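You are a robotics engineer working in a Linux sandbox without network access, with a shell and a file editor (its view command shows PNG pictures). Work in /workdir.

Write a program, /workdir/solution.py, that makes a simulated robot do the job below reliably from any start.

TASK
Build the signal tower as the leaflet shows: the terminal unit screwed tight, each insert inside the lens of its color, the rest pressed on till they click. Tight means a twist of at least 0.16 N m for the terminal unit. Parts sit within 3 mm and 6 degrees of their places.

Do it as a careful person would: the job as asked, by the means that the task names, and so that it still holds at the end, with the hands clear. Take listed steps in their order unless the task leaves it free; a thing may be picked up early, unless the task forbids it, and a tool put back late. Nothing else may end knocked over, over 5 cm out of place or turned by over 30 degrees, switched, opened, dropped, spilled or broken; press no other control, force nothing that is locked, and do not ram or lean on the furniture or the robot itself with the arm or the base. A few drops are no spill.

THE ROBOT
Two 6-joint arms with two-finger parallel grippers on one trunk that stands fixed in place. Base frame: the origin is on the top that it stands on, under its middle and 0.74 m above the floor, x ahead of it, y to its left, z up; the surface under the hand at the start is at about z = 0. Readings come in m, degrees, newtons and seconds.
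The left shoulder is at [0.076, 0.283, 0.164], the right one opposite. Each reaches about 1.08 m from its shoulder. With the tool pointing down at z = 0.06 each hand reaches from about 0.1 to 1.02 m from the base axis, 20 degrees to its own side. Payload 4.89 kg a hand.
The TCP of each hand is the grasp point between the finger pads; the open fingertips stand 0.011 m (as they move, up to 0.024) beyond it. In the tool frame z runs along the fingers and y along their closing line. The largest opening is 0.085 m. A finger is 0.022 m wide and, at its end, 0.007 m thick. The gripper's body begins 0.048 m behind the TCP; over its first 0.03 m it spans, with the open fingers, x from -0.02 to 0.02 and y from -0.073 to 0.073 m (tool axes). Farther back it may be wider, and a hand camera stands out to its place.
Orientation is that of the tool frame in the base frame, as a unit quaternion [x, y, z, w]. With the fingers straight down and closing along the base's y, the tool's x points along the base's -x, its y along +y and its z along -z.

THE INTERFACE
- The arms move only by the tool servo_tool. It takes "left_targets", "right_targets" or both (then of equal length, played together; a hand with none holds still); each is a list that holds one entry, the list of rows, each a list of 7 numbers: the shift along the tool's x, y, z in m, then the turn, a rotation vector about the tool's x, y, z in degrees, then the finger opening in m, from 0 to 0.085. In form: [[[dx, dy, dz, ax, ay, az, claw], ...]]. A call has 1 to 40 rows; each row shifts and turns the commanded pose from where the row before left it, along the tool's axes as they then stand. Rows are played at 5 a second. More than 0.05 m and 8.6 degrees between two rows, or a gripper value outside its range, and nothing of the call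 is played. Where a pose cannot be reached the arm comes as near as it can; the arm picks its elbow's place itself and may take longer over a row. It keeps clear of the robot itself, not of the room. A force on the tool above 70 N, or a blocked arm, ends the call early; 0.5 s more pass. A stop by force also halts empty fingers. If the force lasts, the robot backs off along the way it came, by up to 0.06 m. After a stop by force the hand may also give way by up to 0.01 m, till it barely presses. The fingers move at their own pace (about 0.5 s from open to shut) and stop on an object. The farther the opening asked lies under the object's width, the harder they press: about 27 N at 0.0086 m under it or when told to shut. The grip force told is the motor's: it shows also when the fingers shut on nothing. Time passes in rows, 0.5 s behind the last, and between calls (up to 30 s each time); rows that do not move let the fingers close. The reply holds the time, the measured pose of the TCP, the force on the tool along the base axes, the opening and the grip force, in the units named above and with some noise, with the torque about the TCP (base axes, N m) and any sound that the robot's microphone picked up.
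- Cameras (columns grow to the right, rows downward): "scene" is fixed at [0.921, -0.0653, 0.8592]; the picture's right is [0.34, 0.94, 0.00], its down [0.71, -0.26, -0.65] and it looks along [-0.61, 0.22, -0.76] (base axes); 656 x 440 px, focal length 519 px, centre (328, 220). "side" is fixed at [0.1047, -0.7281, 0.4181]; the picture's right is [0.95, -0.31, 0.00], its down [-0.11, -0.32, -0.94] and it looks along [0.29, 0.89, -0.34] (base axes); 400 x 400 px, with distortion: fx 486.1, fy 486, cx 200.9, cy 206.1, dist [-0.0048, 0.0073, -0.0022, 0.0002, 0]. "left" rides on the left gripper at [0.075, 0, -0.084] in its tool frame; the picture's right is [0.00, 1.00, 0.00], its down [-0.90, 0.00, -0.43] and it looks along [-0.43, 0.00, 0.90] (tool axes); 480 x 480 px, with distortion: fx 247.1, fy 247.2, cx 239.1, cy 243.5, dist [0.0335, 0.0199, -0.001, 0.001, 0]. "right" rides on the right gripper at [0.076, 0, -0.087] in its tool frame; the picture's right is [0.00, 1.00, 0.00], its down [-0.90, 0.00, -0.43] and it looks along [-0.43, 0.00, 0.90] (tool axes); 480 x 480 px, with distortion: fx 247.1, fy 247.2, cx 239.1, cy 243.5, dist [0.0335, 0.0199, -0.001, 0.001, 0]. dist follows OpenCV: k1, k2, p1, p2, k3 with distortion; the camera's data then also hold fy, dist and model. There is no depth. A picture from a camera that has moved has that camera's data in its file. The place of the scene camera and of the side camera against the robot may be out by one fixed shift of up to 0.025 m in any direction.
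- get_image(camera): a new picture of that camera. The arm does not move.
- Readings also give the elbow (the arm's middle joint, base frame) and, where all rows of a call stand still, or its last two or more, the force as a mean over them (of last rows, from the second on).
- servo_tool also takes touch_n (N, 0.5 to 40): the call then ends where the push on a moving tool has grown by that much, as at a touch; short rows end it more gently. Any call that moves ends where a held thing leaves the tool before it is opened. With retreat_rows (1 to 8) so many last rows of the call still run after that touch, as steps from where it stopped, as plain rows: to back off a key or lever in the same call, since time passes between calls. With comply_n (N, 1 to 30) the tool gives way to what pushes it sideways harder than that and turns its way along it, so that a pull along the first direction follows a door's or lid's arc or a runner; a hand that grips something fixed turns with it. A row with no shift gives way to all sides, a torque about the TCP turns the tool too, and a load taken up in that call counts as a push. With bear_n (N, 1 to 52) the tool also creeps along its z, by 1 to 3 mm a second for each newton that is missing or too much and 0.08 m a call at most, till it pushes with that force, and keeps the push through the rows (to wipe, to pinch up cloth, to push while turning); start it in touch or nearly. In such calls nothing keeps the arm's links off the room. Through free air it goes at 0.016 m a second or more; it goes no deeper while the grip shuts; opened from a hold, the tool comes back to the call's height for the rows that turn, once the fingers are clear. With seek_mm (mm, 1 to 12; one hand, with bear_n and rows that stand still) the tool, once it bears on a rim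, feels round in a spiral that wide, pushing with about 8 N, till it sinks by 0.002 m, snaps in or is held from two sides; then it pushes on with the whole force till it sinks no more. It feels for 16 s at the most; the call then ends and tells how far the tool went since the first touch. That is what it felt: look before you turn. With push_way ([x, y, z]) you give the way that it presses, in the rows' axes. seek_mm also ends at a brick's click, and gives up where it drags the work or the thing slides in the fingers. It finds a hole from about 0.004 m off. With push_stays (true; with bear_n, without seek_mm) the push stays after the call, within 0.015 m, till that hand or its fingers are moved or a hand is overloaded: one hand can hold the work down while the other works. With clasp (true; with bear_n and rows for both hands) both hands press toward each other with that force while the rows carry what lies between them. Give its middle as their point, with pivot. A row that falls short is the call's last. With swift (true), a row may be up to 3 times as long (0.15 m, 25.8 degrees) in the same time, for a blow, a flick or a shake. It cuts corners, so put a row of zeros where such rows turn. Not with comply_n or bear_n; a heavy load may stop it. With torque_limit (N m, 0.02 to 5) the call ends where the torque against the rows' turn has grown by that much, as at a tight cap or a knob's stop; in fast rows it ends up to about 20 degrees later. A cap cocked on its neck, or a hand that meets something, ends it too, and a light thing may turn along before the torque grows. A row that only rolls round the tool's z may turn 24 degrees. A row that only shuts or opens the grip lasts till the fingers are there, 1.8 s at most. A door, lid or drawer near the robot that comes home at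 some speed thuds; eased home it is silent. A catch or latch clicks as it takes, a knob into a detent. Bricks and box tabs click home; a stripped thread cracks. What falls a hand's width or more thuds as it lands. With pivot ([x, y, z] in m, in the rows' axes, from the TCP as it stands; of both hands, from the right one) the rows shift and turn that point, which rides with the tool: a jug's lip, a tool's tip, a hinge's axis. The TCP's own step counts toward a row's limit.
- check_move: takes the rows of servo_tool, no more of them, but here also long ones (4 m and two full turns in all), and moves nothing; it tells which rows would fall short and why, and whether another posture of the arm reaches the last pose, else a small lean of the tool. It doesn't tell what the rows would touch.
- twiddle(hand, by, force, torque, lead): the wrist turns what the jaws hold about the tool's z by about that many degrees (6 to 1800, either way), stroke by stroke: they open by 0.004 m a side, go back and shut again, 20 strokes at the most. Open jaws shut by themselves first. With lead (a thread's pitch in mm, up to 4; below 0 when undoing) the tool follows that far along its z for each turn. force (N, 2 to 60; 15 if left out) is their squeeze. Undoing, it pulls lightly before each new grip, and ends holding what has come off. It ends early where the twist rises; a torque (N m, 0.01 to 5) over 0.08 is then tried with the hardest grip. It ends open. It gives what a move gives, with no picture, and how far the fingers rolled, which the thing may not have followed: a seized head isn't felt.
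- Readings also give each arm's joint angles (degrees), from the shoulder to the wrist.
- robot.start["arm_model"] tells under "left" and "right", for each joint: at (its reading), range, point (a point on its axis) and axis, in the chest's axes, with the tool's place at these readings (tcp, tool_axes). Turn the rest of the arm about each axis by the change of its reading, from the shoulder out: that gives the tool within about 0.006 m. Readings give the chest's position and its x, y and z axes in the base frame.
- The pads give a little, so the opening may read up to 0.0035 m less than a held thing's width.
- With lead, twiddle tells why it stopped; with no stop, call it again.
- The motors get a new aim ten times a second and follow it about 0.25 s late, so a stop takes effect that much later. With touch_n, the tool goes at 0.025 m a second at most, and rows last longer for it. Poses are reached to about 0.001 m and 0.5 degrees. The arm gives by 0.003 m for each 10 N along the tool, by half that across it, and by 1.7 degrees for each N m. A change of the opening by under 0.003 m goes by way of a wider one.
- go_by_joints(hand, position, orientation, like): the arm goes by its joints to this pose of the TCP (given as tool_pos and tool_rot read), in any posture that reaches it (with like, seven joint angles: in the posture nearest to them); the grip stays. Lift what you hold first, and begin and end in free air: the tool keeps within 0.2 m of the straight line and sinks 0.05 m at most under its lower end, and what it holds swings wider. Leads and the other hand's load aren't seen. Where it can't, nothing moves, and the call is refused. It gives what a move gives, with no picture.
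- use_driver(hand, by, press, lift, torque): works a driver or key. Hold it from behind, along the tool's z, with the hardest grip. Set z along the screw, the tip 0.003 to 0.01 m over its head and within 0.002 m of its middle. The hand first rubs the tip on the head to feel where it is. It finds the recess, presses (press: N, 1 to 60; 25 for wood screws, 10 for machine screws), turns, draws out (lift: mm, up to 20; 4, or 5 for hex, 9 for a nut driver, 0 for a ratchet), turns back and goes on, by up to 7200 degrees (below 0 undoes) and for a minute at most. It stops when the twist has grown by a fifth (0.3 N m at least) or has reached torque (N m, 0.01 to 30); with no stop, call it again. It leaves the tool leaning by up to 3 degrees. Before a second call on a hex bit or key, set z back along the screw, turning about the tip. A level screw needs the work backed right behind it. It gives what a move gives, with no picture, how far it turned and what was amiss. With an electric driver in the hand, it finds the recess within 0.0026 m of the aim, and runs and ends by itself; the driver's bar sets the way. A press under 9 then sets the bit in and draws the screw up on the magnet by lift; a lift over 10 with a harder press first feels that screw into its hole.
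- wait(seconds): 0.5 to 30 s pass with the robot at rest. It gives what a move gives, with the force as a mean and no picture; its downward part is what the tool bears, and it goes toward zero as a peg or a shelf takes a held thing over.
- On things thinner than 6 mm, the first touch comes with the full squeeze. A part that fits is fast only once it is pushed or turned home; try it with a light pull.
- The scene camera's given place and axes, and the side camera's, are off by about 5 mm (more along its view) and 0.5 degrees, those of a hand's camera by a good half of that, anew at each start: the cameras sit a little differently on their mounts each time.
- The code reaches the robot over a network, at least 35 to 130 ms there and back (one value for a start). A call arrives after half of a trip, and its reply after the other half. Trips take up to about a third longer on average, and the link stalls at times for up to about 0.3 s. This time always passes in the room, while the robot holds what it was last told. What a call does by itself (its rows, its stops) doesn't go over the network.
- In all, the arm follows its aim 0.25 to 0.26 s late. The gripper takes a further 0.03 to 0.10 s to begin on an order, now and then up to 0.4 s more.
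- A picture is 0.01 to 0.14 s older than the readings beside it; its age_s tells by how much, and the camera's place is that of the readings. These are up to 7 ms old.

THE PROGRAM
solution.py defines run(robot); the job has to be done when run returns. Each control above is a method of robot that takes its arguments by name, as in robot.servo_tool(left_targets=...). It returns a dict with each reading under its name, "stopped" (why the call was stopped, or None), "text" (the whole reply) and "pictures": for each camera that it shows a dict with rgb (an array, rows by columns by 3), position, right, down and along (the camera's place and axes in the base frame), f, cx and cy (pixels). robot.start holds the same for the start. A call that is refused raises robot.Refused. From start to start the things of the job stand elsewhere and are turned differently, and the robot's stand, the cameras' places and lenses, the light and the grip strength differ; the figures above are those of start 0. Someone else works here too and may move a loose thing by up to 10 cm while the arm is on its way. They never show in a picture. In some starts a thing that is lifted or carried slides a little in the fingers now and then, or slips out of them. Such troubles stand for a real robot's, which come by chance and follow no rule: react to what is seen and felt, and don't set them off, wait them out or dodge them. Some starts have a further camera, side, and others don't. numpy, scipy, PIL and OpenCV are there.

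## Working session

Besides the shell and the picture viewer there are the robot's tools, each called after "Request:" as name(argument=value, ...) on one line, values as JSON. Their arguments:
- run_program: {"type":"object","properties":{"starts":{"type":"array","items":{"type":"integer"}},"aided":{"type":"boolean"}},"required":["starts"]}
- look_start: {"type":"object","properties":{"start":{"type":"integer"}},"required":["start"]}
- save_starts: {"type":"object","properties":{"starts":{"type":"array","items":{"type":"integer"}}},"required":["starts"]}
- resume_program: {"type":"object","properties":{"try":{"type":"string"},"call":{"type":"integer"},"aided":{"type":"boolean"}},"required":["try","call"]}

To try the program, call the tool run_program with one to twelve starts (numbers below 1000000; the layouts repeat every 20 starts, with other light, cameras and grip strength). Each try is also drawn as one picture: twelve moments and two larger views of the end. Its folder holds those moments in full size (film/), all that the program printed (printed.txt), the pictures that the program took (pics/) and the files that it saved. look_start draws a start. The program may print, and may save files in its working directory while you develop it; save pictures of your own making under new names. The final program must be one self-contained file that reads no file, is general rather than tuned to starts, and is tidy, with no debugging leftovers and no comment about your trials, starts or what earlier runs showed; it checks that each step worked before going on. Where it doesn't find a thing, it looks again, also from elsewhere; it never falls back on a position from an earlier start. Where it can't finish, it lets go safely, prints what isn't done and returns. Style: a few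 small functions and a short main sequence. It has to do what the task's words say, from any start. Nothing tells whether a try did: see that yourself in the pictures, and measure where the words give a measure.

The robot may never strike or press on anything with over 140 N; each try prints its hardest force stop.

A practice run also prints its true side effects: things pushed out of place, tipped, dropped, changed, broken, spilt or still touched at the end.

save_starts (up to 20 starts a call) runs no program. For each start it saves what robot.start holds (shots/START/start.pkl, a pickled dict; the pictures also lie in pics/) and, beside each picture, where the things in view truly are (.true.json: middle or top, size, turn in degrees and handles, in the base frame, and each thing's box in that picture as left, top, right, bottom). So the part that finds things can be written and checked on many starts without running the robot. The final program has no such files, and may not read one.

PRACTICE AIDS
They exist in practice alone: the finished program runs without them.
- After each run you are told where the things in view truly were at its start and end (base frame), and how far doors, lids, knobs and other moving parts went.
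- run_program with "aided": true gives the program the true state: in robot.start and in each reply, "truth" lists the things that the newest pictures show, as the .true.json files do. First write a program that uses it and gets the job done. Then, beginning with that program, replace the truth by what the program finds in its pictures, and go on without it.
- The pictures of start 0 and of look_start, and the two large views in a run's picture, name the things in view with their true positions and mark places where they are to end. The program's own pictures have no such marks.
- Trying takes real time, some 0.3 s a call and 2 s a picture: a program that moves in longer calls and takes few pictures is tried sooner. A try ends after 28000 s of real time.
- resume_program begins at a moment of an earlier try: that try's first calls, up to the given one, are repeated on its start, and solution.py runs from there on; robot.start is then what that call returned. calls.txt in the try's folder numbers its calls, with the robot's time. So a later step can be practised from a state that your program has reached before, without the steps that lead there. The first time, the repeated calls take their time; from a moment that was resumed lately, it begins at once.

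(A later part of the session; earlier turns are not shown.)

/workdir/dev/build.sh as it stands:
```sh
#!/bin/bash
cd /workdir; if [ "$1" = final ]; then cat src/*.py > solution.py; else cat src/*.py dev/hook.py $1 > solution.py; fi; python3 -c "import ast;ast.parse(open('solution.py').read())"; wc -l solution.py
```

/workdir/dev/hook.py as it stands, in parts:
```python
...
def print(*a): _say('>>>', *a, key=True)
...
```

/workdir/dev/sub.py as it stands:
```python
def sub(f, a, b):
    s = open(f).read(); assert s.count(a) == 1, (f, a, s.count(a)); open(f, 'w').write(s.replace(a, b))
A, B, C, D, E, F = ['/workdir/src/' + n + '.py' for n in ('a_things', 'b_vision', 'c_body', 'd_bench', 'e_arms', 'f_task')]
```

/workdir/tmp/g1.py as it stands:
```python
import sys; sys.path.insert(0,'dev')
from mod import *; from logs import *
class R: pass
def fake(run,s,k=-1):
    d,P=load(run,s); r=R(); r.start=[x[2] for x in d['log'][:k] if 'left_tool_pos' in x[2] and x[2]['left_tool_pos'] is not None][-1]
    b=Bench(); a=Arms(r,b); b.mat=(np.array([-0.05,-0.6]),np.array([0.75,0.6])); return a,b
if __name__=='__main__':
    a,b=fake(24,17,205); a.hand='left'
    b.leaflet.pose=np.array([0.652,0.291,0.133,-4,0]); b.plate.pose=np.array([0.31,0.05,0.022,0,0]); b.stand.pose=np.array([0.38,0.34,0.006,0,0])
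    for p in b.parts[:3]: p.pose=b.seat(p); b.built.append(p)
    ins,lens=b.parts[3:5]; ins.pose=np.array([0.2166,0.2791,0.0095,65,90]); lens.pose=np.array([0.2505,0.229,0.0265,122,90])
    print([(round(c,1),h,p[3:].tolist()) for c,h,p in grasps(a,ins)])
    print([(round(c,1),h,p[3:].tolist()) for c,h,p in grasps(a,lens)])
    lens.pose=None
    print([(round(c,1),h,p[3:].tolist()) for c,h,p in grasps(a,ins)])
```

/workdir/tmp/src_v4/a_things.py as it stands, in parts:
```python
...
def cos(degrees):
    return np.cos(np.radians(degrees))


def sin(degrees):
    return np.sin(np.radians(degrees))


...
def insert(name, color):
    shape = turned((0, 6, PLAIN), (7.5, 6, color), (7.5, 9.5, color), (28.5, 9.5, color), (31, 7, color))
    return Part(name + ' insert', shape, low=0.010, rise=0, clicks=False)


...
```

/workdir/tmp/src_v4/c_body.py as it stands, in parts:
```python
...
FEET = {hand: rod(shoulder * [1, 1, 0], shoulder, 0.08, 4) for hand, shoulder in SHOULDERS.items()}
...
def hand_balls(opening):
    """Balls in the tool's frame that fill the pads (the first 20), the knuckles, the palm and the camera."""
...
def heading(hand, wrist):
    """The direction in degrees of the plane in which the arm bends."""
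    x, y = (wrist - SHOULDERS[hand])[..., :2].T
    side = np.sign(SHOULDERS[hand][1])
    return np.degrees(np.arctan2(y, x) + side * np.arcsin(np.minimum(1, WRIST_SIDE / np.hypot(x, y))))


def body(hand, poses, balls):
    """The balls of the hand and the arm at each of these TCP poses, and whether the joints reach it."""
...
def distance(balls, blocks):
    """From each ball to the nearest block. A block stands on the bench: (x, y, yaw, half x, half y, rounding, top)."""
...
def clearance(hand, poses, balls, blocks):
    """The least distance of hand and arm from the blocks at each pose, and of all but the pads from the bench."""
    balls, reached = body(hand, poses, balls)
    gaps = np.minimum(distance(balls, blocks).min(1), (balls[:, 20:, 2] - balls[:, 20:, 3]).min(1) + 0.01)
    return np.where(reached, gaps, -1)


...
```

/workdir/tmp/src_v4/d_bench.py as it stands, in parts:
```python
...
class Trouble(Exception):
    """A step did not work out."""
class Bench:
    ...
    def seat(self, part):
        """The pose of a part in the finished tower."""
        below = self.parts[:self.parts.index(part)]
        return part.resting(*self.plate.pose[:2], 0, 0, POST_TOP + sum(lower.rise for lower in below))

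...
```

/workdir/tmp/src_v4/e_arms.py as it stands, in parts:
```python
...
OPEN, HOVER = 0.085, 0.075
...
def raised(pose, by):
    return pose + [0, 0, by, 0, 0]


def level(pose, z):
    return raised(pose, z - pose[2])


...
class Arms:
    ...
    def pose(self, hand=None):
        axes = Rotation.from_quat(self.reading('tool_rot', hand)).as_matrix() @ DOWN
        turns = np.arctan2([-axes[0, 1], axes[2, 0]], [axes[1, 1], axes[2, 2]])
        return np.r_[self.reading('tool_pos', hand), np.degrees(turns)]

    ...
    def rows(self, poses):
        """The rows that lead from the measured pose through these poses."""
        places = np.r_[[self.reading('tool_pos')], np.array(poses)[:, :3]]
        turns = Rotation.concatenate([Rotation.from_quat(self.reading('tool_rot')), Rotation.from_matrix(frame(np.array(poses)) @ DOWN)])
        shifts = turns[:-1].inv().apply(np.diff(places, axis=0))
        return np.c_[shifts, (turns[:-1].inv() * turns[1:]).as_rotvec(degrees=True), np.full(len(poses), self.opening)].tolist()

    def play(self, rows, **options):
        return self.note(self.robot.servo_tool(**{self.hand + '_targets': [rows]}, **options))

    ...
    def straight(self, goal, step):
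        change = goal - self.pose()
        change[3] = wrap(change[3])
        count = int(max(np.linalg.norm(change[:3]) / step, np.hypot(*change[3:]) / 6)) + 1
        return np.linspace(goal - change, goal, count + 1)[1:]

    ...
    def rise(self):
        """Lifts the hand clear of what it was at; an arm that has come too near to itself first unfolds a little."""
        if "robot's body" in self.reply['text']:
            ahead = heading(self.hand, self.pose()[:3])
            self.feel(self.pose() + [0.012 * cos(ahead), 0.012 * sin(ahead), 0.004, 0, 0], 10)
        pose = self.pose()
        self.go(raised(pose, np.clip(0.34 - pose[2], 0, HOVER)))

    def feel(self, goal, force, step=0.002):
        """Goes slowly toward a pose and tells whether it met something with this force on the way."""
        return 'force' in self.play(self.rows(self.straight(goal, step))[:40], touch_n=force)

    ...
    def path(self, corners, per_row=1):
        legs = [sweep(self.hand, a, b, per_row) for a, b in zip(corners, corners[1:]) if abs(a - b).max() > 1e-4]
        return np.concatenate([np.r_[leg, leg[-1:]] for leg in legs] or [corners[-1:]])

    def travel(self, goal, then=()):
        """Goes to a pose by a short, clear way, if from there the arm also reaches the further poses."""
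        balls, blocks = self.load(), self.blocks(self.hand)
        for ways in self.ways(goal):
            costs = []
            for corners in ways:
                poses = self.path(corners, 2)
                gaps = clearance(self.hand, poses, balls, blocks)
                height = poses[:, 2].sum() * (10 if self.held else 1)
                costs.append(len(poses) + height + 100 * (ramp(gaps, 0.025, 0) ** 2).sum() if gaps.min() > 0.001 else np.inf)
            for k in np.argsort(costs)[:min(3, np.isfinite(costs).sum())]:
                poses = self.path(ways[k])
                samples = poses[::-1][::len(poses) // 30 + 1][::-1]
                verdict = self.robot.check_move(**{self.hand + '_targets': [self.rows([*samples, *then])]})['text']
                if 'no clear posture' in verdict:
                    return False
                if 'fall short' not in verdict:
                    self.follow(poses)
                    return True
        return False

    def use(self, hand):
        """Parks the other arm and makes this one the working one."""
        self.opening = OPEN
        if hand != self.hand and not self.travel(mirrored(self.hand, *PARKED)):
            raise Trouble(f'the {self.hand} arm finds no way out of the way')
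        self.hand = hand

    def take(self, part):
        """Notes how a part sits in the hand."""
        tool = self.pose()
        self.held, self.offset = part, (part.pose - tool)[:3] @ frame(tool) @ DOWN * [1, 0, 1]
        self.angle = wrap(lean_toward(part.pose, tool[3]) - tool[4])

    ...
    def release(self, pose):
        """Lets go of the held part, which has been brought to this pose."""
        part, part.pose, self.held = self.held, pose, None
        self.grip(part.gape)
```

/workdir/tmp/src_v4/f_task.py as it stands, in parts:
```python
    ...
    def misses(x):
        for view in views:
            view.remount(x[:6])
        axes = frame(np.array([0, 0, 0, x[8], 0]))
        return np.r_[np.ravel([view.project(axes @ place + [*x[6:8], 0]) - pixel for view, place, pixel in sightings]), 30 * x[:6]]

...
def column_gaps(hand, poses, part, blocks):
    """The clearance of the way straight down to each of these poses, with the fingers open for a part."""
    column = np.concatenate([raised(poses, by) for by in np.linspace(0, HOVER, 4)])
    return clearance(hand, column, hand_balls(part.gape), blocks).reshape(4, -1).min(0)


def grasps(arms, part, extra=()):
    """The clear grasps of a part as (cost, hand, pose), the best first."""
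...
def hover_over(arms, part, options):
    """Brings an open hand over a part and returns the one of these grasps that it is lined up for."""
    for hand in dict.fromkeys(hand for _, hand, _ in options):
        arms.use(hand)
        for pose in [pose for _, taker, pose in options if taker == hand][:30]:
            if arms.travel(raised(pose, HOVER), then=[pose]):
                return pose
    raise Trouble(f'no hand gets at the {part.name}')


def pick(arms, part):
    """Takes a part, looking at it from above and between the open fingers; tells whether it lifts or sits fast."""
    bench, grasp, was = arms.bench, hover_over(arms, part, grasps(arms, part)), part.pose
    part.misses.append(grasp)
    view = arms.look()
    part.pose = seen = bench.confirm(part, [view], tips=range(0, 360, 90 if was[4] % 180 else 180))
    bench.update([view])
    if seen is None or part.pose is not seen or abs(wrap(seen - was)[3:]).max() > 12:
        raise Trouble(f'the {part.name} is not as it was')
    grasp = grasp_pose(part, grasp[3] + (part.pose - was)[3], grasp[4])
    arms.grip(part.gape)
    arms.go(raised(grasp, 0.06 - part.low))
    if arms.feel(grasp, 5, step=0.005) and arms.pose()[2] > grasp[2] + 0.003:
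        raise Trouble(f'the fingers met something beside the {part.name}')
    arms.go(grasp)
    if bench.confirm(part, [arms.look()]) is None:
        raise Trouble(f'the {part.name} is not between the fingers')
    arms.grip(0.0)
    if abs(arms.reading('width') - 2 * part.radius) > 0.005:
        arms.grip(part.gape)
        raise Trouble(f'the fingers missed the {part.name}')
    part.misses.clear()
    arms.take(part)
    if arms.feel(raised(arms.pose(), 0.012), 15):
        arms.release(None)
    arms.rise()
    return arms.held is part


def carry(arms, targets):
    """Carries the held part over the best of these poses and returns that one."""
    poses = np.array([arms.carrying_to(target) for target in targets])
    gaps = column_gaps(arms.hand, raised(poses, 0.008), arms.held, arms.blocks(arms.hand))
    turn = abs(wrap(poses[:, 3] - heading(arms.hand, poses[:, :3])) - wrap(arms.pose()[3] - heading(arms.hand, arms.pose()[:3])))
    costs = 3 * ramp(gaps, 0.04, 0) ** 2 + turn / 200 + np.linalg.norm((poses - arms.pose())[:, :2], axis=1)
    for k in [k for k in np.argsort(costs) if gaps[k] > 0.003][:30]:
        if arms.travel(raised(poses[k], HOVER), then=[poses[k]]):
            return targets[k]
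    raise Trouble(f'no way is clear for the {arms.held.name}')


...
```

```bash
cd /workdir && cp -r src tmp/src_v5 && python3 - <<'E'
import sys; sys.path.insert(0,'dev')
from sub import *
sub(C,'''    """The least distance of hand and arm from the blocks at each pose, and of all but the pads from the bench."""
    balls, reached = body(hand, poses, balls)
    gaps = np.minimum(distance(balls, blocks).min(1), (balls[:, 20:, 2] - balls[:, 20:, 3]).min(1) + 0.01)
    return np.where(reached, gaps, -1)
''','''    """The room that hand and arm have at each pose: to the blocks, to the bench, and to the arm's own foot and shoulder."""
    arm, reached = body(hand, poses, balls)
    to_bench = (arm[:, 20:, 2] - arm[:, 20:, 3]).min(1) + 0.01
    tool, root = arm[:, :len(balls), None], np.c_['1', arm[:, -6:-4], np.tile(FEET[hand], (len(poses), 1, 1))][:, None]
    to_root = (np.linalg.norm((tool - root)[..., :3], axis=3) - (tool + root)[..., 3]).min((1, 2))
    return np.where(reached, np.min([distance(arm, blocks).min(1), to_bench, to_root / 3 + 0.004], 0), -1)
'''.replace("np.c_['1', arm[:, -6:-4], np.tile(FEET[hand], (len(poses), 1, 1))]","np.hstack([arm[:, -6:-4], [FEET[hand]] * len(poses)])"))
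sub(E,'''def level(pose, z):''','''def column(pose, count):
    """Poses on the way straight down to this one."""
    return [raised(pose, by) for by in np.linspace(HOVER, 0, count)]


def level(pose, z):''')
sub(F,'''    column = np.concatenate([raised(poses, by) for by in np.linspace(0, HOVER, 4)])
    return clearance(hand, column, hand_balls(part.gape), blocks).reshape(4, -1).min(0)''',
'''    return clearance(hand, np.concatenate(column(poses, 4)), hand_balls(part.gape), blocks).reshape(4, -1).min(0)''')
sub(F,"arms.travel(raised(pose, HOVER), then=[pose])","arms.hover(pose)")
sub(F,"arms.travel(raised(poses[k], HOVER), then=[poses[k]])","arms.hover(poses[k])")
sub(E,'''    def use(self, hand):''','''    def hover(self, pose):
        """Goes over a pose, if from there the arm can come straight down on it."""
        return self.travel(raised(pose, HOVER), then=column(pose, 10))

    def use(self, hand):''')
sub(E,'''                verdict = self.robot.check_move(**{self.hand + '_targets': [self.rows([*samples, *then])]})['text']
''','''                verdict = self.check([*samples, *then])
''')
sub(E,'''    def play(self, rows, **options):''','''    def check(self, poses):
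        return self.robot.check_move(**{self.hand + '_targets': [self.rows(poses)]})['text']

    def play(self, rows, **options):''')
sub(E,'''an arm that has come too near to itself first unfolds a little."""
        if "robot's body" in self.reply['text']:
            ahead = heading(self.hand, self.pose()[:3])
            self.feel(self.pose() + [0.012 * cos(ahead), 0.012 * sin(ahead), 0.004, 0, 0], 10)
''','''an arm that has come too near to itself first steps aside."""
        if "robot's body" in self.reply['text']:
            turns = heading(self.hand, self.pose()[:3]) + [0, -45, 45, -90, 90, -135, 135, 180]
            steps = [self.pose() + [by * cos(turn), by * sin(turn), 0.004, 0, 0] for by in (0.012, 0.03) for turn in turns]
            free = (step for step in steps if 'fall short' not in self.check([*self.straight(step, 0.004), *column(step, 10)[::-1]]))
            self.feel(next(free, steps[0]), 10)
''')
sub(F,'''    if arms.feel(grasp, 5, step=0.005) and arms.pose()[2] > grasp[2] + 0.003:
        raise Trouble(f'the fingers met something beside the {part.name}')
''','''    arms.feel(grasp, 5, step=0.005)
    if arms.pose()[2] > grasp[2] + 0.004:
        raise Trouble(f'the fingers do not get down beside the {part.name}')
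''')
sub(F,'''    part.misses.clear()
    arms.take(part)
    if arms.feel(raised(arms.pose(), 0.012), 15):
        arms.release(None)
    arms.rise()
''','''    arms.take(part)
    if arms.feel(raised(arms.pose(), 0.012), 15) and np.linalg.norm((part.pose - bench.seat(part))[:2]) < 0.01:
        arms.release(None)
    arms.rise()
    part.misses.clear()
''')
E
cat tmp/all20.txt; sed -n 1,40p tmp/t4.py
```

```text
19:0 22:1 22:2 22:3 21:4 19:5 22:6 22:7 15:8 21:9 19:10 22:11 21:12 22:13 19:14 19:15 22:16 21:17 20:18 19:19 import sys; sys.path.insert(0,'dev')
from mod import *; from logs import *
import time, os
NAME={'insert':'led insert','lens':'lens module','unit':'terminal unit','buzzer':'buzzer','cap':'top cap','leaflet':'leaflet','stand':'lamp stand'}
def mounts2(run,s):
    M={}; last=0; f=f'/workdir/runs/{run:03d}_start{s}/detail.txt'
    for l in open(f if os.path.exists(f) else f.replace('detail','printed')):
        m=re.search(r'\[\s*(\d+) t.*CAL (\w+) \d+ \[(.*?)\] \[(.*?)\] \[(.*?)\]',l)
        if m: M[m[2]]=np.r_[np.array(m[3].split(),float)/1000,np.radians(np.array(m[4].split(),float))]; last=int(m[1]); pl=np.array(m[5].split(),float)/[1000,1000,1000,1,1]
    return M,last,pl
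for a in sys.argv[1:]:
    run,s=map(int,a.split(':'))
    d,P=load(run,s); M,last,pl=mounts2(run,s); P=[e for e in P if e['k']<=last]
    T=[t for e in P for t in e['truth']]
    vs=[view_of(e,M[e['hand']]) for e in P]; v0=[view_of(e) for e in P[:4]]; b=Bench(); t0=time.time()
    b.measure_mat(v0); ok=b.find([b.leaflet],v0,0.14) and b.find([b.plate],v0,0.07); b.plate.pose=pl; b.find([b.stand],vs,0.035); b.find(b.parts,vs)
    out=[]
    for th in (*b.fixtures,*b.parts):
        n=NAME.get(th.name.split()[-1])
        if th.pose is None: out.append(th.name+' MISSING'); continue
        if n is None: continue
        t=min((t for t in T if t['name']==n),key=lambda t:np.linalg.norm(t['centre']-th.pose[:3]))
        e=np.round((th.pose[:3]-t['centre'])*1000).astype(int); q=quality(th,th.pose,vs)
        if abs(e).max()>(3 if th in b.parts else 10) or q<0.5 or th.pose[4]: out.append(f"{th.name} {e.tolist()} q{q:.2f}"+(f" LEAN {th.pose[3:].round()}" if th.pose[4] else ''))
    print(a,ok,'%.0fs'%(time.time()-t0),'; '.join(out),flush=True)
```

```bash
cd /workdir && dev/build.sh && python3 - <<'E'
import sys,time; sys.path.insert(0,'dev'); sys.path.insert(0,'tmp')
from g1 import *
a,b=fake(28,103,262); a.hand='right'
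b.leaflet.pose=np.array([0.652,0.291,0.133,-4,0]); b.plate.pose=np.array([0.31,-0.05,0.022,0,0]); b.stand.pose=np.array([0.42,0.25,0.006,0,0])
for p in b.parts[:7]: p.pose=b.seat(p); b.built.append(p)
z=b.parts[7]; z.pose=np.array([0.124,0.311,0.0185,0,180])
t=time.time(); print([(round(c,1),h,p[3:].tolist()) for c,h,p in grasps(a,z)[:14]],time.time()-t)
z.pose=np.array([0.19,0.339,0.0185,0,0])
print([(round(c,1),h,p[3:].tolist()) for c,h,p in grasps(a,z)[:14]])
E
```

```text
1211 solution.py
[(np.float64(11.7), 'left', [105.0, 45.0]), (np.float64(11.8), 'left', [120.0, 45.0]), (np.float64(12.0), 'left', [135.0, 45.0]), (np.float64(12.1), 'left', [90.0, 45.0]), (np.float64(12.5), 'left', [75.0, 45.0]), (np.float64(12.8), 'left', [300.0, -45.0]), (np.float64(12.8), 'left', [285.0, -45.0]), (np.float64(12.9), 'left', [315.0, -45.0]), (np.float64(13.3), 'left', [270.0, -45.0]), (np.float64(13.4), 'left', [330.0, -45.0]), (np.float64(13.8), 'left', [255.0, -45.0]), (np.float64(14.5), 'left', [345.0, -45.0]), (np.float64(15.4), 'right', [90.0, 30.0]), (np.float64(16.0), 'right', [75.0, 30.0])] 0.3059375286102295
[(np.float64(2.2), 'right', [135.0, 30.0]), (np.float64(3.0), 'right', [150.0, 30.0]), (np.float64(3.1), 'left', [120.0, 30.0]), (np.float64(3.2), 'left', [135.0, 30.0]), (np.float64(3.3), 'left', [150.0, 30.0]), (np.float64(3.3), 'left', [330.0, -30.0]), (np.float64(3.3), 'right', [120.0, 30.0]), (np.float64(3.3), 'left', [315.0, -30.0]), (np.float64(3.3), 'left', [300.0, -30.0]), (np.float64(3.4), 'left', [165.0, 30.0]), (np.float64(3.8), 'left', [330.0, -45.0]), (np.float64(3.8), 'left', [345.0, -30.0]), (np.float64(3.8), 'left', [345.0, -45.0]), (np.float64(3.8), 'right', [150.0, 45.0])]
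```

Request:
run_program(starts=[110,111,112,113,114,115,116,117,118,119,125,127], aided=true)

```text
start 110: the program ran to its end; ended at 735 s after 373 calls; force stops 0; side effects: none; picture: runs/029_start110/film.png
truly, at the start (base frame, m): led insert middle [0.334, -0.008, 0.016], turned 79.0 degrees; led insert middle [0.291, 0.091, 0.016], turned 95.0 degrees; led insert middle [0.461, 0.142, 0.016], turned 0.0 degrees; terminal unit middle [0.141, 0.283, 0.022], turned -176.0 degrees; lens module middle [0.266, -0.202, 0.026], turned -165.0 degrees; lens module middle [0.361, -0.208, 0.026], turned 91.0 degrees; lens module middle [0.355, 0.107, 0.026], turned -80.0 degrees; buzzer middle [0.109, -0.019, 0.019], turned -117.0 degrees; top cap middle [0.362, -0.094, 0.01], turned 165.0 degrees; leaflet middle [0.626, 0.151, 0.133], turned -87.0 degrees; lamp stand middle [0.33, 0.29, 0.006], turned -90.0 degrees
truly, at the end (base frame, m): led insert middle [0.259, 0.0, 0.082], turned 93.0 degrees; led insert middle [0.26, 0.0, 0.126], turned 94.0 degrees; led insert middle [0.261, 0.001, 0.17], turned 13.0 degrees; terminal unit middle [0.26, 0.0, 0.052], turned 156.0 degrees; lens module middle [0.26, 0.0, 0.092], turned -135.0 degrees; lens module middle [0.26, 0.0, 0.136], turned 122.0 degrees; lens module middle [0.26, 0.0, 0.18], turned -80.0 degrees; buzzer middle [0.26, 0.0, 0.217], turned -129.0 degrees; top cap middle [0.261, 0.0, 0.238], turned -180.0 degrees
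[108 t=268] >>> the green insert is not between the fingers; trying again
[112 t=279] >>> the green insert is not as it was; trying again
[273 t=530] heard thud
[274 t=531] >>> the buzzer slipped out of the fingers; trying again
[275 t=532] SEARCH  right
[287 t=556] >>> the buzzer is not as it was; trying again
[292 t=572] >>> the buzzer is not as it was; trying again
[307 t=612] SETDOWN buzzer left
[316 t=625] >>> the buzzer is not as it was; trying again
[370 t=731] >>> The signal tower is built.
[373 t=735] cpu 122.0

start 111: the program ran to its end; ended at 654 s after 309 calls; force stops 0; side effects: none; picture: runs/029_start111/film.png
truly, at the start (base frame, m): led insert middle [0.382, -0.04, 0.016], turned -87.0 degrees; led insert middle [0.403, 0.213, 0.016], turned -25.0 degrees; led insert middle [0.366, 0.045, 0.016], turned -165.0 degrees; terminal unit middle [0.307, 0.112, 0.022], turned 178.0 degrees; lens module middle [0.334, -0.11, 0.026], turned -150.0 degrees; lens module middle [0.264, -0.436, 0.026], turned 179.0 degrees; lens module middle [0.262, -0.304, 0.026], turned -73.0 degrees; buzzer middle [0.235, 0.317, 0.019], turned -145.0 degrees; top cap middle [0.531, -0.199, 0.01], turned 114.0 degrees; leaflet middle [0.595, 0.191, 0.133], turned -92.0 degrees; lamp stand middle [0.33, 0.29, 0.006], turned -90.0 degrees
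truly, at the end (base frame, m): led insert middle [0.26, 0.0, 0.082], turned -72.0 degrees; led insert middle [0.26, 0.0, 0.126], turned -27.0 degrees; led insert middle [0.26, 0.0, 0.17], turned -164.0 degrees; terminal unit middle [0.26, 0.0, 0.052], turned -178.0 degrees; lens module middle [0.26, 0.0, 0.092], turned -137.0 degrees; lens module middle [0.26, 0.0, 0.136], turned -92.0 degrees; lens module middle [0.26, 0.0, 0.18], turned -58.0 degrees; buzzer middle [0.26, 0.0, 0.217], turned 155.0 degrees; top cap middle [0.26, 0.0, 0.238], turned 146.0 degrees
[306 t=649] >>> The signal tower is built.
[309 t=654] cpu 90.9

start 112: the program ran to its end; ended at 856 s after 457 calls; force stops 0; side effects: none; picture: runs/029_start112/film.png
truly, at the start (base frame, m): led insert middle [0.345, 0.033, 0.016], turned 29.0 degrees; led insert middle [0.253, 0.236, 0.016], turned 71.0 degrees; led insert middle [0.303, 0.176, 0.024], turned -164.0 degrees; terminal unit middle [0.456, 0.32, 0.022], turned -36.0 degrees; lens module middle [0.193, 0.152, 0.026], turned -56.0 degrees; lens module middle [0.582, 0.002, 0.026], turned 146.0 degrees; lens module middle [0.528, 0.124, 0.026], turned 105.0 degrees; buzzer middle [0.243, 0.364, 0.019], turned 1.0 degrees; top cap middle [0.345, -0.235, 0.01], turned -16.0 degrees; leaflet middle [0.632, 0.416, 0.133], turned -83.0 degrees; lamp stand middle [0.38, 0.44, 0.006], turned -90.0 degrees
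truly, at the end (base frame, m): led insert middle [0.309, 0.15, 0.082], turned 46.0 degrees; led insert middle [0.31, 0.151, 0.126], turned 56.0 degrees; led insert middle [0.31, 0.151, 0.17], turned -163.0 degrees; terminal unit middle [0.31, 0.15, 0.052], turned -68.0 degrees; lens module middle [0.31, 0.15, 0.092], turned -74.0 degrees; lens module middle [0.31, 0.15, 0.136], turned 176.0 degrees; lens module middle [0.31, 0.15, 0.18], turned 119.0 degrees; buzzer middle [0.31, 0.15, 0.217], turned 157.0 degrees; top cap middle [0.31, 0.15, 0.238], turned 15.0 degrees; lamp stand middle [0.38, 0.44, 0.006], turned -90.0 degrees; leaflet middle [0.632, 0.416, 0.133], turned -83.0 degrees
[ 81 t=142] SETDOWN red insert right
[127 t=301] >>> the green insert slipped out of the fingers; trying again
[129 t=303] >>> the right arm was stopped: stopped in row 1 (right hand): the held thing left the tool; the commanded pose is now the measured one; trying again
[130 t=304] SEARCH  right
[179 t=385] >>> the green lens does not go into its place; trying again
[180 t=386] SETDOWN green lens right
[310 t=592] STACK red lens seen [-0.3  1.5] q 0.89 (0.2,1.2,180|1) [0, 1, 1, 1]
[339 t=631] >>> the buzzer slipped out of the fingers; trying again
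[340 t=633] SEARCH  right
[360 t=676] SETDOWN buzzer left
[362 t=690] heard thud
[363 t=690] >>> the buzzer slipped out of the fingers; trying again
[364 t=692] SEARCH  left
[381 t=715] SETDOWN buzzer left
[390 t=734] >>> the buzzer is not as it was; trying again
[394 t=746] >>> the buzzer is not as it was; trying again
[399 t=758] >>> the buzzer is not as it was; trying again
[403 t=770] >>> the buzzer is not as it was; trying again
[454 t=853] >>> The signal tower is built.
[457 t=856] cpu 134.9

start 113: the program ran to its end; ended at 675 s after 324 calls; force stops 0; side effects: none; picture: runs/029_start113/film.png
truly, at the start (base frame, m): led insert middle [0.274, 0.158, 0.016], turned 100.0 degrees; led insert middle [0.313, 0.178, 0.016], turned 68.0 degrees; led insert middle [0.294, 0.31, 0.016], turned -124.0 degrees; terminal unit middle [0.142, 0.14, 0.022], turned -137.0 degrees; lens module middle [0.035, -0.155, 0.026], turned 135.0 degrees; lens module middle [0.027, -0.247, 0.026], turned 84.0 degrees; lens module middle [0.248, 0.045, 0.026], turned 152.0 degrees; buzzer middle [0.099, 0.248, 0.019], turned -49.0 degrees; top cap middle [0.241, -0.209, 0.01], turned -127.0 degrees; leaflet middle [0.484, 0.281, 0.133], turned -93.0 degrees; lamp stand middle [0.23, 0.29, 0.006], turned -90.0 degrees
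truly, at the end (base frame, m): led insert middle [0.16, 0.0, 0.082], turned 100.0 degrees; led insert middle [0.16, 0.0, 0.126], turned 68.0 degrees; led insert middle [0.16, 0.0, 0.17], turned -126.0 degrees; terminal unit middle [0.16, 0.0, 0.052], turned -120.0 degrees; lens module middle [0.16, 0.0, 0.092], turned 135.0 degrees; lens module middle [0.16, 0.0, 0.136], turned 114.0 degrees; lens module middle [0.16, 0.0, 0.18], turned 152.0 degrees; buzzer middle [0.16, 0.0, 0.217], turned -64.0 degrees; top cap middle [0.16, 0.0, 0.238], turned -81.0 degrees
[132 t=319] heard thud
[133 t=320] >>> the green lens slipped out of the fingers; trying again
[134 t=322] SEARCH  right
[321 t=671] >>> The signal tower is built.
[324 t=675] cpu 101.5

start 114: the program ran to its end; ended at 594 s after 305 calls; force stops 0; side effects: none; picture: runs/029_start114/film.png
truly, at the start (base frame, m): led insert middle [0.212, -0.027, 0.016], turned 50.0 degrees; led insert middle [0.32, 0.212, 0.016], turned 94.0 degrees; led insert middle [0.482, 0.264, 0.016], turned -19.0 degrees; terminal unit middle [0.397, 0.154, 0.022], turned 145.0 degrees; lens module middle [0.276, -0.361, 0.026], turned 49.0 degrees; lens module middle [0.406, -0.089, 0.026], turned 175.0 degrees; lens module middle [0.399, -0.32, 0.026], turned 36.0 degrees; buzzer middle [0.227, 0.154, 0.019], turned -79.0 degrees; top cap middle [0.241, -0.242, 0.01], turned -116.0 degrees; leaflet middle [0.645, 0.233, 0.133], turned -86.0 degrees
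truly, at the end (base frame, m): led insert middle [0.31, 0.05, 0.126], turned 64.0 degrees; led insert middle [0.31, 0.05, 0.17], turned -49.0 degrees; terminal unit middle [0.31, 0.05, 0.052], turned 149.0 degrees; lens module middle [0.31, 0.05, 0.092], turned 79.0 degrees; lens module middle [0.31, 0.05, 0.136], turned 174.0 degrees; lens module middle [0.31, 0.05, 0.18], turned 52.0 degrees; buzzer middle [0.31, 0.05, 0.217], turned -78.0 degrees; top cap middle [0.31, 0.05, 0.238], turned -85.0 degrees; lamp stand middle [0.38, 0.34, 0.006], turned -90.0 degrees; leaflet middle [0.645, 0.233, 0.133], turned -86.0 degrees
[302 t=591] >>> The signal tower is built.
[305 t=594] cpu 88.6

start 115: the program ran to its end; ended at 637 s after 309 calls; force stops 0; side effects: none; picture: runs/029_start115/film.png
truly, at the start (base frame, m): led insert middle [0.434, 0.218, 0.016], turned 152.0 degrees; led insert middle [0.404, 0.548, 0.016], turned -101.0 degrees; led insert middle [0.192, 0.224, 0.016], turned 52.0 degrees; terminal unit middle [0.466, 0.093, 0.022], turned 79.0 degrees; lens module middle [0.48, -0.196, 0.026], turned 28.0 degrees; lens module middle [0.184, -0.149, 0.026], turned 80.0 degrees; lens module middle [0.232, -0.006, 0.026], turned -117.0 degrees; buzzer middle [0.181, 0.36, 0.019], turned 117.0 degrees; top cap middle [0.516, -0.093, 0.01], turned -119.0 degrees; leaflet middle [0.568, 0.497, 0.133], turned -85.0 degrees; lamp stand middle [0.38, 0.44, 0.006], turned -90.0 degrees
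truly, at the end (base frame, m): led insert middle [0.31, 0.15, 0.082], turned 151.0 degrees; led insert middle [0.31, 0.15, 0.126], turned -175.0 degrees; led insert middle [0.311, 0.15, 0.17], turned 36.0 degrees; terminal unit middle [0.31, 0.15, 0.052], turned 127.0 degrees; lens module middle [0.31, 0.15, 0.092], turned 72.0 degrees; lens module middle [0.31, 0.15, 0.136], turned 125.0 degrees; lens module middle [0.31, 0.15, 0.18], turned -118.0 degrees; buzzer middle [0.31, 0.15, 0.217], turned 43.0 degrees; top cap middle [0.31, 0.15, 0.238], turned -104.0 degrees; lamp stand middle [0.38, 0.44, 0.006], turned -90.0 degrees; leaflet middle [0.568, 0.497, 0.133], turned -85.0 degrees
[306 t=634] >>> The signal tower is built.
[309 t=637] cpu 81.8

start 116: the program ran to its end; ended at 605 s after 300 calls; force stops 0; side effects: none; picture: runs/029_start116/film.png
truly, at the start (base frame, m): led insert middle [0.35, -0.153, 0.016], turned -143.0 degrees; led insert middle [0.277, 0.017, 0.016], turned 143.0 degrees; led insert middle [0.34, 0.323, 0.016], turned -60.0 degrees; terminal unit middle [0.264, 0.327, 0.022], turned 39.0 degrees; lens module middle [0.269, -0.532, 0.026], turned 134.0 degrees; lens module middle [0.209, -0.257, 0.026], turned -176.0 degrees; lens module middle [0.4, -0.269, 0.026], turned 168.0 degrees; buzzer middle [0.212, 0.195, 0.019], turned 69.0 degrees; top cap middle [0.224, -0.371, 0.01], turned -176.0 degrees; leaflet middle [0.516, 0.162, 0.133], turned -89.0 degrees; lamp stand middle [0.33, 0.19, 0.006], turned -90.0 degrees
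truly, at the end (base frame, m): led insert middle [0.26, -0.1, 0.082], turned -128.0 degrees; led insert middle [0.26, -0.1, 0.126], turned 128.0 degrees; led insert middle [0.26, -0.1, 0.17], turned -120.0 degrees; terminal unit middle [0.26, -0.1, 0.052], turned 13.0 degrees; lens module middle [0.26, -0.1, 0.092], turned -121.0 degrees; lens module middle [0.26, -0.1, 0.136], turned -162.0 degrees; lens module middle [0.26, -0.1, 0.18], turned 168.0 degrees; buzzer middle [0.26, -0.1, 0.217], turned 38.0 degrees; top cap middle [0.26, -0.1, 0.238], turned -160.0 degrees; leaflet middle [0.516, 0.162, 0.133], turned -89.0 degrees; lamp stand middle [0.33, 0.19, 0.006], turned -90.0 degrees
[297 t=600] >>> The signal tower is built.
[300 t=606] cpu 93.7

start 117: the program ran to its end; ended at 573 s after 301 calls; force stops 0; side effects: none; picture: runs/029_start117/film.png
truly, at the start (base frame, m): led insert middle [0.317, 0.262, 0.016], turned 77.0 degrees; led insert middle [0.228, 0.255, 0.016], turned -42.0 degrees; led insert middle [0.476, 0.147, 0.016], turned -68.0 degrees; terminal unit middle [0.473, 0.293, 0.022], turned -175.0 degrees; lens module middle [0.267, -0.165, 0.026], turned -28.0 degrees; lens module middle [0.441, -0.08, 0.026], turned 68.0 degrees; lens module middle [0.156, -0.008, 0.026], turned -93.0 degrees; buzzer middle [0.408, 0.041, 0.019], turned 58.0 degrees; top cap middle [0.509, -0.213, 0.01], turned -81.0 degrees; leaflet middle [0.652, 0.291, 0.133], turned -94.0 degrees; lamp stand middle [0.38, 0.34, 0.006], turned -90.0 degrees
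truly, at the end (base frame, m): led insert middle [0.31, 0.05, 0.082], turned 63.0 degrees; led insert middle [0.31, 0.05, 0.126], turned -56.0 degrees; led insert middle [0.31, 0.05, 0.17], turned -68.0 degrees; terminal unit middle [0.31, 0.05, 0.052], turned -171.0 degrees; lens module middle [0.31, 0.05, 0.092], turned -12.0 degrees; lens module middle [0.31, 0.05, 0.136], turned 82.0 degrees; lens module middle [0.31, 0.05, 0.18], turned -104.0 degrees; buzzer middle [0.31, 0.05, 0.217], turned 71.0 degrees; top cap middle [0.31, 0.05, 0.238], turned -37.0 degrees
[298 t=569] >>> The signal tower is built.
[301 t=573] cpu 87.7

start 118: the program ran to its end; ended at 729 s after 336 calls; force stops 0; side effects: none; picture: runs/029_start118/film.png
truly, at the start (base frame, m): led insert middle [0.274, 0.322, 0.016], turned -108.0 degrees; led insert middle [0.179, 0.211, 0.016], turned -40.0 degrees; led insert middle [0.373, -0.098, 0.016], turned -160.0 degrees; terminal unit middle [0.108, -0.007, 0.022], turned 175.0 degrees; lens module middle [0.158, -0.248, 0.026], turned -62.0 degrees; lens module middle [0.288, -0.566, 0.026], turned -84.0 degrees; lens module middle [0.264, -0.284, 0.026], turned -29.0 degrees; buzzer middle [0.34, -0.018, 0.019], turned 128.0 degrees; top cap middle [0.408, -0.357, 0.01], turned -130.0 degrees; leaflet middle [0.516, 0.061, 0.133], turned -90.0 degrees; lamp stand middle [0.33, 0.19, 0.006], turned -90.0 degrees
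truly, at the end (base frame, m): led insert middle [0.26, -0.1, 0.126], turned -75.0 degrees; led insert middle [0.26, -0.1, 0.17], turned -144.0 degrees; terminal unit middle [0.26, -0.1, 0.052], turned 133.0 degrees; lens module middle [0.26, -0.1, 0.092], turned -48.0 degrees; lens module middle [0.26, -0.1, 0.136], turned 20.0 degrees; lens module middle [0.26, -0.1, 0.18], turned -15.0 degrees; buzzer middle [0.26, -0.1, 0.217], turned 112.0 degrees; top cap middle [0.26, -0.1, 0.238], turned -85.0 degrees
[244 t=564] heard thud
[245 t=566] >>> the red lens slipped out of the fingers; trying again
[246 t=567] SEARCH  left
[333 t=725] >>> The signal tower is built.
[336 t=729] cpu 98.9

start 119: the program ran to its end; ended at 582 s after 302 calls; force stops 0; side effects: none; picture: runs/029_start119/film.png
truly, at the start (base frame, m): led insert middle [0.409, 0.064, 0.016], turned 73.0 degrees; led insert middle [0.256, 0.302, 0.016], turned 131.0 degrees; led insert middle [0.467, 0.252, 0.016], turned 23.0 degrees; terminal unit middle [0.385, -0.055, 0.022], turned 161.0 degrees; lens module middle [0.294, -0.091, 0.026], turned -40.0 degrees; lens module middle [0.332, 0.169, 0.026], turned 156.0 degrees; lens module middle [0.15, -0.31, 0.026], turned 119.0 degrees; buzzer middle [0.174, 0.219, 0.019], turned 20.0 degrees; top cap middle [0.37, -0.223, 0.01], turned 87.0 degrees; leaflet middle [0.67, 0.189, 0.133], turned -94.0 degrees; lamp stand middle [0.38, 0.34, 0.006], turned -90.0 degrees
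truly, at the end (base frame, m): led insert middle [0.31, 0.049, 0.082], turned 74.0 degrees; led insert middle [0.31, 0.05, 0.126], turned 116.0 degrees; led insert middle [0.31, 0.049, 0.17], turned 31.0 degrees; terminal unit middle [0.31, 0.05, 0.052], turned 179.0 degrees; lens module middle [0.31, 0.05, 0.092], turned -26.0 degrees; lens module middle [0.31, 0.05, 0.136], turned 155.0 degrees; lens module middle [0.31, 0.05, 0.18], turned 178.0 degrees; buzzer middle [0.31, 0.05, 0.217], turned 6.0 degrees; top cap middle [0.31, 0.05, 0.238], turned 117.0 degrees
[299 t=577] >>> The signal tower is built.
[302 t=582] cpu 80.9

start 125: the program ran to its end; ended at 690 s after 324 calls; force stops 0; side effects: none; picture: runs/029_start125/film.png
truly, at the start (base frame, m): led insert middle [0.229, 0.103, 0.016], turned 45.0 degrees; led insert middle [0.191, 0.339, 0.016], turned -136.0 degrees; led insert middle [0.224, 0.419, 0.016], turned 34.0 degrees; terminal unit middle [0.154, 0.215, 0.022], turned -113.0 degrees; lens module middle [0.356, -0.31, 0.026], turned -148.0 degrees; lens module middle [0.057, -0.097, 0.026], turned 153.0 degrees; lens module middle [0.284, -0.146, 0.026], turned -70.0 degrees; buzzer middle [0.111, 0.032, 0.019], turned 76.0 degrees; top cap middle [0.136, -0.31, 0.01], turned -107.0 degrees; leaflet middle [0.539, 0.169, 0.133], turned -81.0 degrees; lamp stand middle [0.28, 0.29, 0.006], turned -90.0 degrees
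truly, at the end (base frame, m): led insert middle [0.211, 0.0, 0.082], turned 46.0 degrees; led insert middle [0.21, -0.001, 0.126], turned 163.0 degrees; led insert middle [0.21, 0.0, 0.17], turned -41.0 degrees; terminal unit middle [0.21, 0.0, 0.052], turned -97.0 degrees; lens module middle [0.21, 0.0, 0.092], turned -88.0 degrees; lens module middle [0.21, 0.0, 0.136], turned 138.0 degrees; lens module middle [0.21, -0.001, 0.18], turned -71.0 degrees; buzzer middle [0.21, -0.001, 0.217], turned 92.0 degrees; top cap middle [0.211, -0.001, 0.238], turned -96.0 degrees; leaflet middle [0.539, 0.169, 0.133], turned -81.0 degrees; lamp stand middle [0.28, 0.29, 0.006], turned -90.0 degrees
[288 t=608] >>> the top cap is not between the fingers; trying again
[292 t=622] >>> the top cap is not as it was; trying again
[321 t=686] >>> The signal tower is built.
[324 t=690] cpu 94.5

start 127: the program ran to its end; ended at 621 s after 309 calls; force stops 0; side effects: none; picture: runs/029_start127/film.png
truly, at the start (base frame, m): led insert middle [0.264, 0.149, 0.016], turned 69.0 degrees; led insert middle [0.179, 0.335, 0.016], turned 35.0 degrees; led insert middle [0.31, 0.181, 0.016], turned 137.0 degrees; terminal unit middle [0.437, 0.007, 0.022], turned 88.0 degrees; lens module middle [0.358, -0.147, 0.026], turned -42.0 degrees; lens module middle [0.164, -0.026, 0.026], turned 62.0 degrees; lens module middle [0.277, -0.311, 0.026], turned 37.0 degrees; buzzer middle [0.466, 0.133, 0.019], turned -106.0 degrees; top cap middle [0.461, -0.073, 0.01], turned -114.0 degrees; leaflet middle [0.66, 0.309, 0.133], turned -93.0 degrees; lamp stand middle [0.38, 0.34, 0.006], turned -90.0 degrees
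truly, at the end (base frame, m): led insert middle [0.31, 0.049, 0.082], turned 55.0 degrees; led insert middle [0.31, 0.05, 0.126], turned -25.0 degrees; led insert middle [0.31, 0.05, 0.17], turned 123.0 degrees; terminal unit middle [0.31, 0.05, 0.052], turned 120.0 degrees; lens module middle [0.31, 0.05, 0.092], turned -13.0 degrees; lens module middle [0.31, 0.05, 0.136], turned 77.0 degrees; lens module middle [0.31, 0.05, 0.18], turned 68.0 degrees; buzzer middle [0.31, 0.05, 0.217], turned -122.0 degrees; top cap middle [0.31, 0.05, 0.238], turned -100.0 degrees
[306 t=616] >>> The signal tower is built.
[309 t=621] cpu 82.7
```

```bash
cd /workdir && awk -F'[][ ]+' '$2>=376 && $2<=412' runs/029_start112/detail.txt | cut -c1-220; echo; awk -F'[][ ]+' '$2>=275 && $2<=322' runs/029_start110/detail.txt | cut -c1-220
```

```text
[376 t=709] servo_tool {'touch_n': 5} [249.5, 250.8, 27.9] F [0.6, -0.5, 0.5] w 0.0771 []
[378 t=710]   fine g buzzer [257.5, 260.3, 18.5] yaw 0 lean -180.0 err [1.5, 3.3, -0.5] true tilt 180 moved [1.1, 2.3, 0.0, 0.0, 0.0] q 0.35
[380 t=714] servo_tool {'touch_n': 15} [248.9, 250.3, 40.3] F [0.5, 0.1, -0.4] w 0.0541 []
[381 t=715] SETDOWN buzzer left
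[383 t=722]     TRACK slide buzzer [ -0.4  -0.3  13.5 134.3] -> [-0.5  0.2 13.8 44.7] tcp [155.  50. 110.] 
[385 t=728] servo_tool {'touch_n': 3} [157.6, 50.3, 36.8] F [0.3, 1.4, 0.4] w 0.0541 ['stopped in row 24 (left hand): TOUCH']
[387 t=731] hover buzzer  left
[389 t=734]   hover -> left [  0.1425   0.0592   0.0384 330.      30.    ]
[390 t=734]   fine g buzzer [158.9, 52.5, 18.5] yaw 330 lean -180.0 err [7.9, -4.5, -8.5] true tilt 90 moved [10.9, -3.5, 0.0, 0.0, 0.0] q 0.47
[390 t=734]   fine g buzzer [158.2, 53.9, 26.5] yaw 330 lean -90.0 err [7.2, -3.1, -0.5] true tilt 90 moved [10.2, -2.1, 0.0, -0.5, 0.0] q 0.48
[390 t=734]   fine g buzzer [162.3, 50.4, 18.5] err [11.3, -6.6, -8.5] true tilt 90 moved [14.3, -5.6, 0.0, 0.0, 0.0] q 0.12
[390 t=734] >>> the buzzer is not as it was; trying again
[391 t=736] === PUT ON buzzer  left
[391 t=736] hover buzzer  left
[393 t=746]   hover -> left [  0.146    0.0567   0.0384 523.6035 -30.    ]
[394 t=746]   fine g buzzer [153.1, 55.9, 18.5] yaw 344 lean -180.0 err [2.1, -1.1, -8.5] true tilt 90 moved [1.0, 1.0, 0.0, 0.0, 0.0] q 0.23
[394 t=746]   fine g buzzer [157.1, 54.0, 26.5] yaw 329 lean -90.0 err [6.1, -3.0, -0.5] true tilt 90 moved [5.0, -0.9, 0.0, -14.2, 0.0] q 0.29
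[394 t=746]   fine g buzzer [145.5, 60.7, 18.5] err [-5.5, 3.7, -8.5] true tilt 90 moved [-6.6, 5.8, 0.0, 0.0, 0.0] q -0.25
[394 t=746] >>> the buzzer is not as it was; trying again
[395 t=747] === PUT ON buzzer  left
[395 t=747] hover buzzer  left
[398 t=758]   hover -> left [  0.1459   0.0605   0.0384 329.8943  30.    ]
[399 t=758]   fine g buzzer [159.1, 52.9, 18.5] yaw 330 lean -180.0 err [8.1, -4.1, -8.5] true tilt 90 moved [7.7, -4.4, 0.0, 0.0, 0.0] q 0.47
[399 t=758]   fine g buzzer [158.4, 54.1, 26.5] yaw 329 lean -90.0 err [7.4, -2.9, -0.5] true tilt 90 moved [7.0, -3.2, 0.0, -1.2, 0.0] q 0.48
[399 t=758]   fine g buzzer [162.2, 50.4, 18.5] err [11.2, -6.6, -8.5] true tilt 90 moved [10.8, -6.9, 0.0, 0.0, 0.0] q 0.11
[399 t=758] >>> the buzzer is not as it was; trying again
[400 t=760] === PUT ON buzzer  left
[400 t=760] hover buzzer  left
[402 t=770]   hover -> left [  0.1464   0.0566   0.0384 524.0172 -30.    ]
[403 t=770]   fine g buzzer [153.7, 55.9, 18.5] yaw 344 lean -180.0 err [2.7, -1.1, -8.5] true tilt 90 moved [1.1, 1.1, 0.0, 0.0, 0.0] q 0.23
[403 t=770]   fine g buzzer [157.2, 53.8, 26.5] yaw 330 lean -90.0 err [6.2, -3.2, -0.5] true tilt 90 moved [4.6, -1.0, 0.0, -14.3, 0.0] q 0.28
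[403 t=770]   fine g buzzer [145.2, 60.6, 18.5] err [-5.8, 3.6, -8.5] true tilt 90 moved [-7.4, 5.8, 0.0, 0.0, 0.0] q -0.25
[403 t=770] >>> the buzzer is not as it was; trying again
[404 t=772] === PUT ON buzzer  left
[404 t=772] hover buzzer  left
[406 t=774]   hover -> left [  0.146    0.0606   0.0384 509.4908 -30.    ]
[407 t=774]   fine g buzzer [153.0, 56.0, 18.5] yaw 329 lean -180.0 err [2.0, -1.0, -8.5] true tilt 90 moved [1.5, -1.4, 0.0, 0.0, 0.0] q 0.23
[407 t=774]   fine g buzzer [157.3, 54.3, 26.5] yaw 329 lean -90.0 err [6.3, -2.7, -0.5] true tilt 90 moved [5.8, -3.1, 0.0, -0.2, 0.0] q 0.29
[407 t=774]   fine g buzzer [145.4, 60.8, 18.5] err [-5.6, 3.8, -8.5] true tilt 90 moved [-6.0, 3.4, 0.0, 0.0, 0.0] q -0.25
[410 t=779] servo_tool {'touch_n': 5} [144.8, 61.2, 38.7] F [-0.9, 0.1, 0.0] w 0.0772 []

[275 t=532] SEARCH  right
[284 t=546]   find buzzer [305.9, -381.6, 26.5] yaw 258 lean 90.0 err [2.9, -3.6, -0.5] true tilt 90
[284 t=546] === PUT ON buzzer  right
[284 t=546] hover buzzer  right
[286 t=556]   hover -> right [  0.3072  -0.3754   0.0384 257.8021  30.    ]
[287 t=556]   fine g buzzer [305.4, -381.1, 26.5] yaw 264 lean 90.0 err [2.4, -3.1, -0.5] true tilt 90 moved [-0.5, 0.5, 0.0, 5.7, 0.0] q 0.10
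[287 t=556]   fine g buzzer [306.6, -389.3, 18.5] yaw 258 lean -180.0 err [3.6, -11.3, -8.5] true tilt 90 moved [0.7, -7.7, 0.0, 0.0, 0.0] q 0.27
[287 t=556]   fine g buzzer [304.5, -384.3, 26.5] yaw 266 lean -90.0 err [1.5, -6.3, -0.5] true tilt 90 moved [-1.3, -2.8, 0.0, 8.2, 0.0] q 0.19
[287 t=556]   fine g buzzer [299.3, -391.3, 18.5] err [-3.7, -13.3, -8.5] true tilt 90 moved [-6.5, -9.8, 0.0, 0.0, 0.0] q -0.04
[287 t=556]   fine put_on buzzer [307.2, -388.0, 18.5] yaw 258 lean -180.0 err [4.2, -10.0, -8.5] true tilt 90 moved [0.7, 1.3, 0.0, 0.0, 0.0] q 0.26
[287 t=556] >>> the buzzer is not as it was; trying again
[288 t=558] === PUT ON buzzer  right
[288 t=558] hover buzzer  right
[291 t=572]   hover -> right [  0.3091  -0.3986   0.0274 105.      45.    ]
[292 t=572]   fine g buzzer [300.6, -367.3, 18.5] yaw 258 lean -180.0 err [-2.4, 10.7, -8.5] true tilt 90 moved [-5.9, 22.0, 0.0, 0.0, 0.0] q 0.46
[292 t=572]   fine g buzzer [299.3, -357.8, 18.5] err [-3.7, 20.2, -8.5] true tilt 90 moved [-7.2, 31.5, 0.0, 0.0, 0.0] q 0.14
[292 t=572]   find buzzer [302.2, -376.6, 26.5] yaw 337 lean 90.0 err [-0.8, 1.4, -0.5] true tilt 90
[292 t=572] >>> the buzzer is not as it was; trying again
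[293 t=576] === PUT ON buzzer  right
[293 t=576] hover buzzer  right
[298 t=601]   hover -> left [  0.3045  -0.3776   0.0402 336.6319   0.    ]
[299 t=601]   fine g buzzer [303.9, -378.4, 26.5] yaw 341 lean 90.0 err [0.9, -0.4, -0.5] true tilt 90 moved [1.7, -1.8, 0.0, 4.8, 0.0] q 0.38
[299 t=601]   fine g buzzer [308.4, -379.9, 18.5] yaw 337 lean -180.0 err [5.4, -1.9, -8.5] true tilt 90 moved [6.3, -3.3, 0.0, 0.0, 0.0] q 0.29
[299 t=601]   fine g buzzer [309.0, -380.4, 26.5] yaw 338 lean -90.0 err [6.0, -2.4, -0.5] true tilt 90 moved [6.8, -3.8, 0.0, 1.0, 0.0] q 0.34
[299 t=601]   fine g buzzer [307.5, -379.0, 18.5] err [4.5, -1.0, -8.5] true tilt 90 moved [5.3, -2.4, 0.0, 0.0, 0.0] q -0.27
[299 t=601]   fine put_on buzzer [303.2, -378.7, 26.5] yaw 342 lean 90.0 err [0.2, -0.7, -0.5] true tilt 90 moved [-0.8, -0.3, 0.0, 0.1, 0.0] q 0.37
[302 t=606] servo_tool {'touch_n': 5} [306.6, -381.1, 41.8] F [0.1, 0.0, 0.7] w 0.0774 []
[306 t=611] servo_tool {'touch_n': 15} [306.8, -377.6, 52.3] F [-0.5, -0.9, -0.8] w 0.0537 []
[307 t=612] SETDOWN buzzer left
[311 t=621] servo_tool {'touch_n': 3} [460.4, -376.8, 40.1] F [0.2, -0.6, 0.8] w 0.0537 ['stopped in row 22 (left hand): TOUCH']
[313 t=623] hover buzzer  left
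[315 t=625]   hover -> left [ 0.4536 -0.376   0.0384  0.     30.    ]
[316 t=625]   fine g buzzer [463.3, -390.0, 26.5] yaw -0 lean 90.0 err [5.3, -0.0, -0.5] true tilt 90 moved [3.3, -14.0, 0.0, -0.5, 0.0] q 0.54
[316 t=625]   fine g buzzer [466.9, -389.9, 18.5] yaw 0 lean -180.0 err [8.9, 0.1, -8.5] true tilt 90 moved [6.9, -13.9, 0.0, 0.0, 0.0] q 0.45
[316 t=625]   fine g buzzer [465.5, -389.4, 26.5] yaw -2 lean -90.0 err [7.5, 0.6, -0.5] true tilt 90 moved [5.5, -13.4, 0.0, -1.8, 0.0] q 0.46
[316 t=625]   fine g buzzer [471.3, -391.2, 18.5] err [13.3, -1.2, -8.5] true tilt 90 moved [11.3, -15.2, 0.0, 0.0, 0.0] q 0.14
[316 t=625]   find buzzer [461.4, -391.1, 26.5] yaw 9 lean 90.0 err [3.4, -1.1, -0.5] true tilt 90
[316 t=625] >>> the buzzer is not as it was; trying again
[317 t=629] === PUT ON buzzer  left
[317 t=629] hover buzzer  left
[319 t=640]   hover -> left [  0.4551  -0.392    0.0384 188.6478 -30.    ]
[320 t=640]   fine g buzzer [460.6, -390.1, 18.5] yaw 9 lean -180.0 err [2.6, -0.1, -8.5] true tilt 90 moved [-0.8, 1.0, 0.0, 0.0, 0.0] q 0.24
[320 t=640]   fine g buzzer [464.9, -389.8, 26.5] yaw -1 lean -90.0 err [6.9, 0.2, -0.5] true tilt 90 moved [3.5, 1.3, 0.0, -9.6, 0.0] q 0.28
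[320 t=640]   fine g buzzer [450.5, -390.5, 18.5] err [-7.5, -0.5, -8.5] true tilt 90 moved [-10.9, 0.5, 0.0, 0.0, 0.0] q -0.22
```

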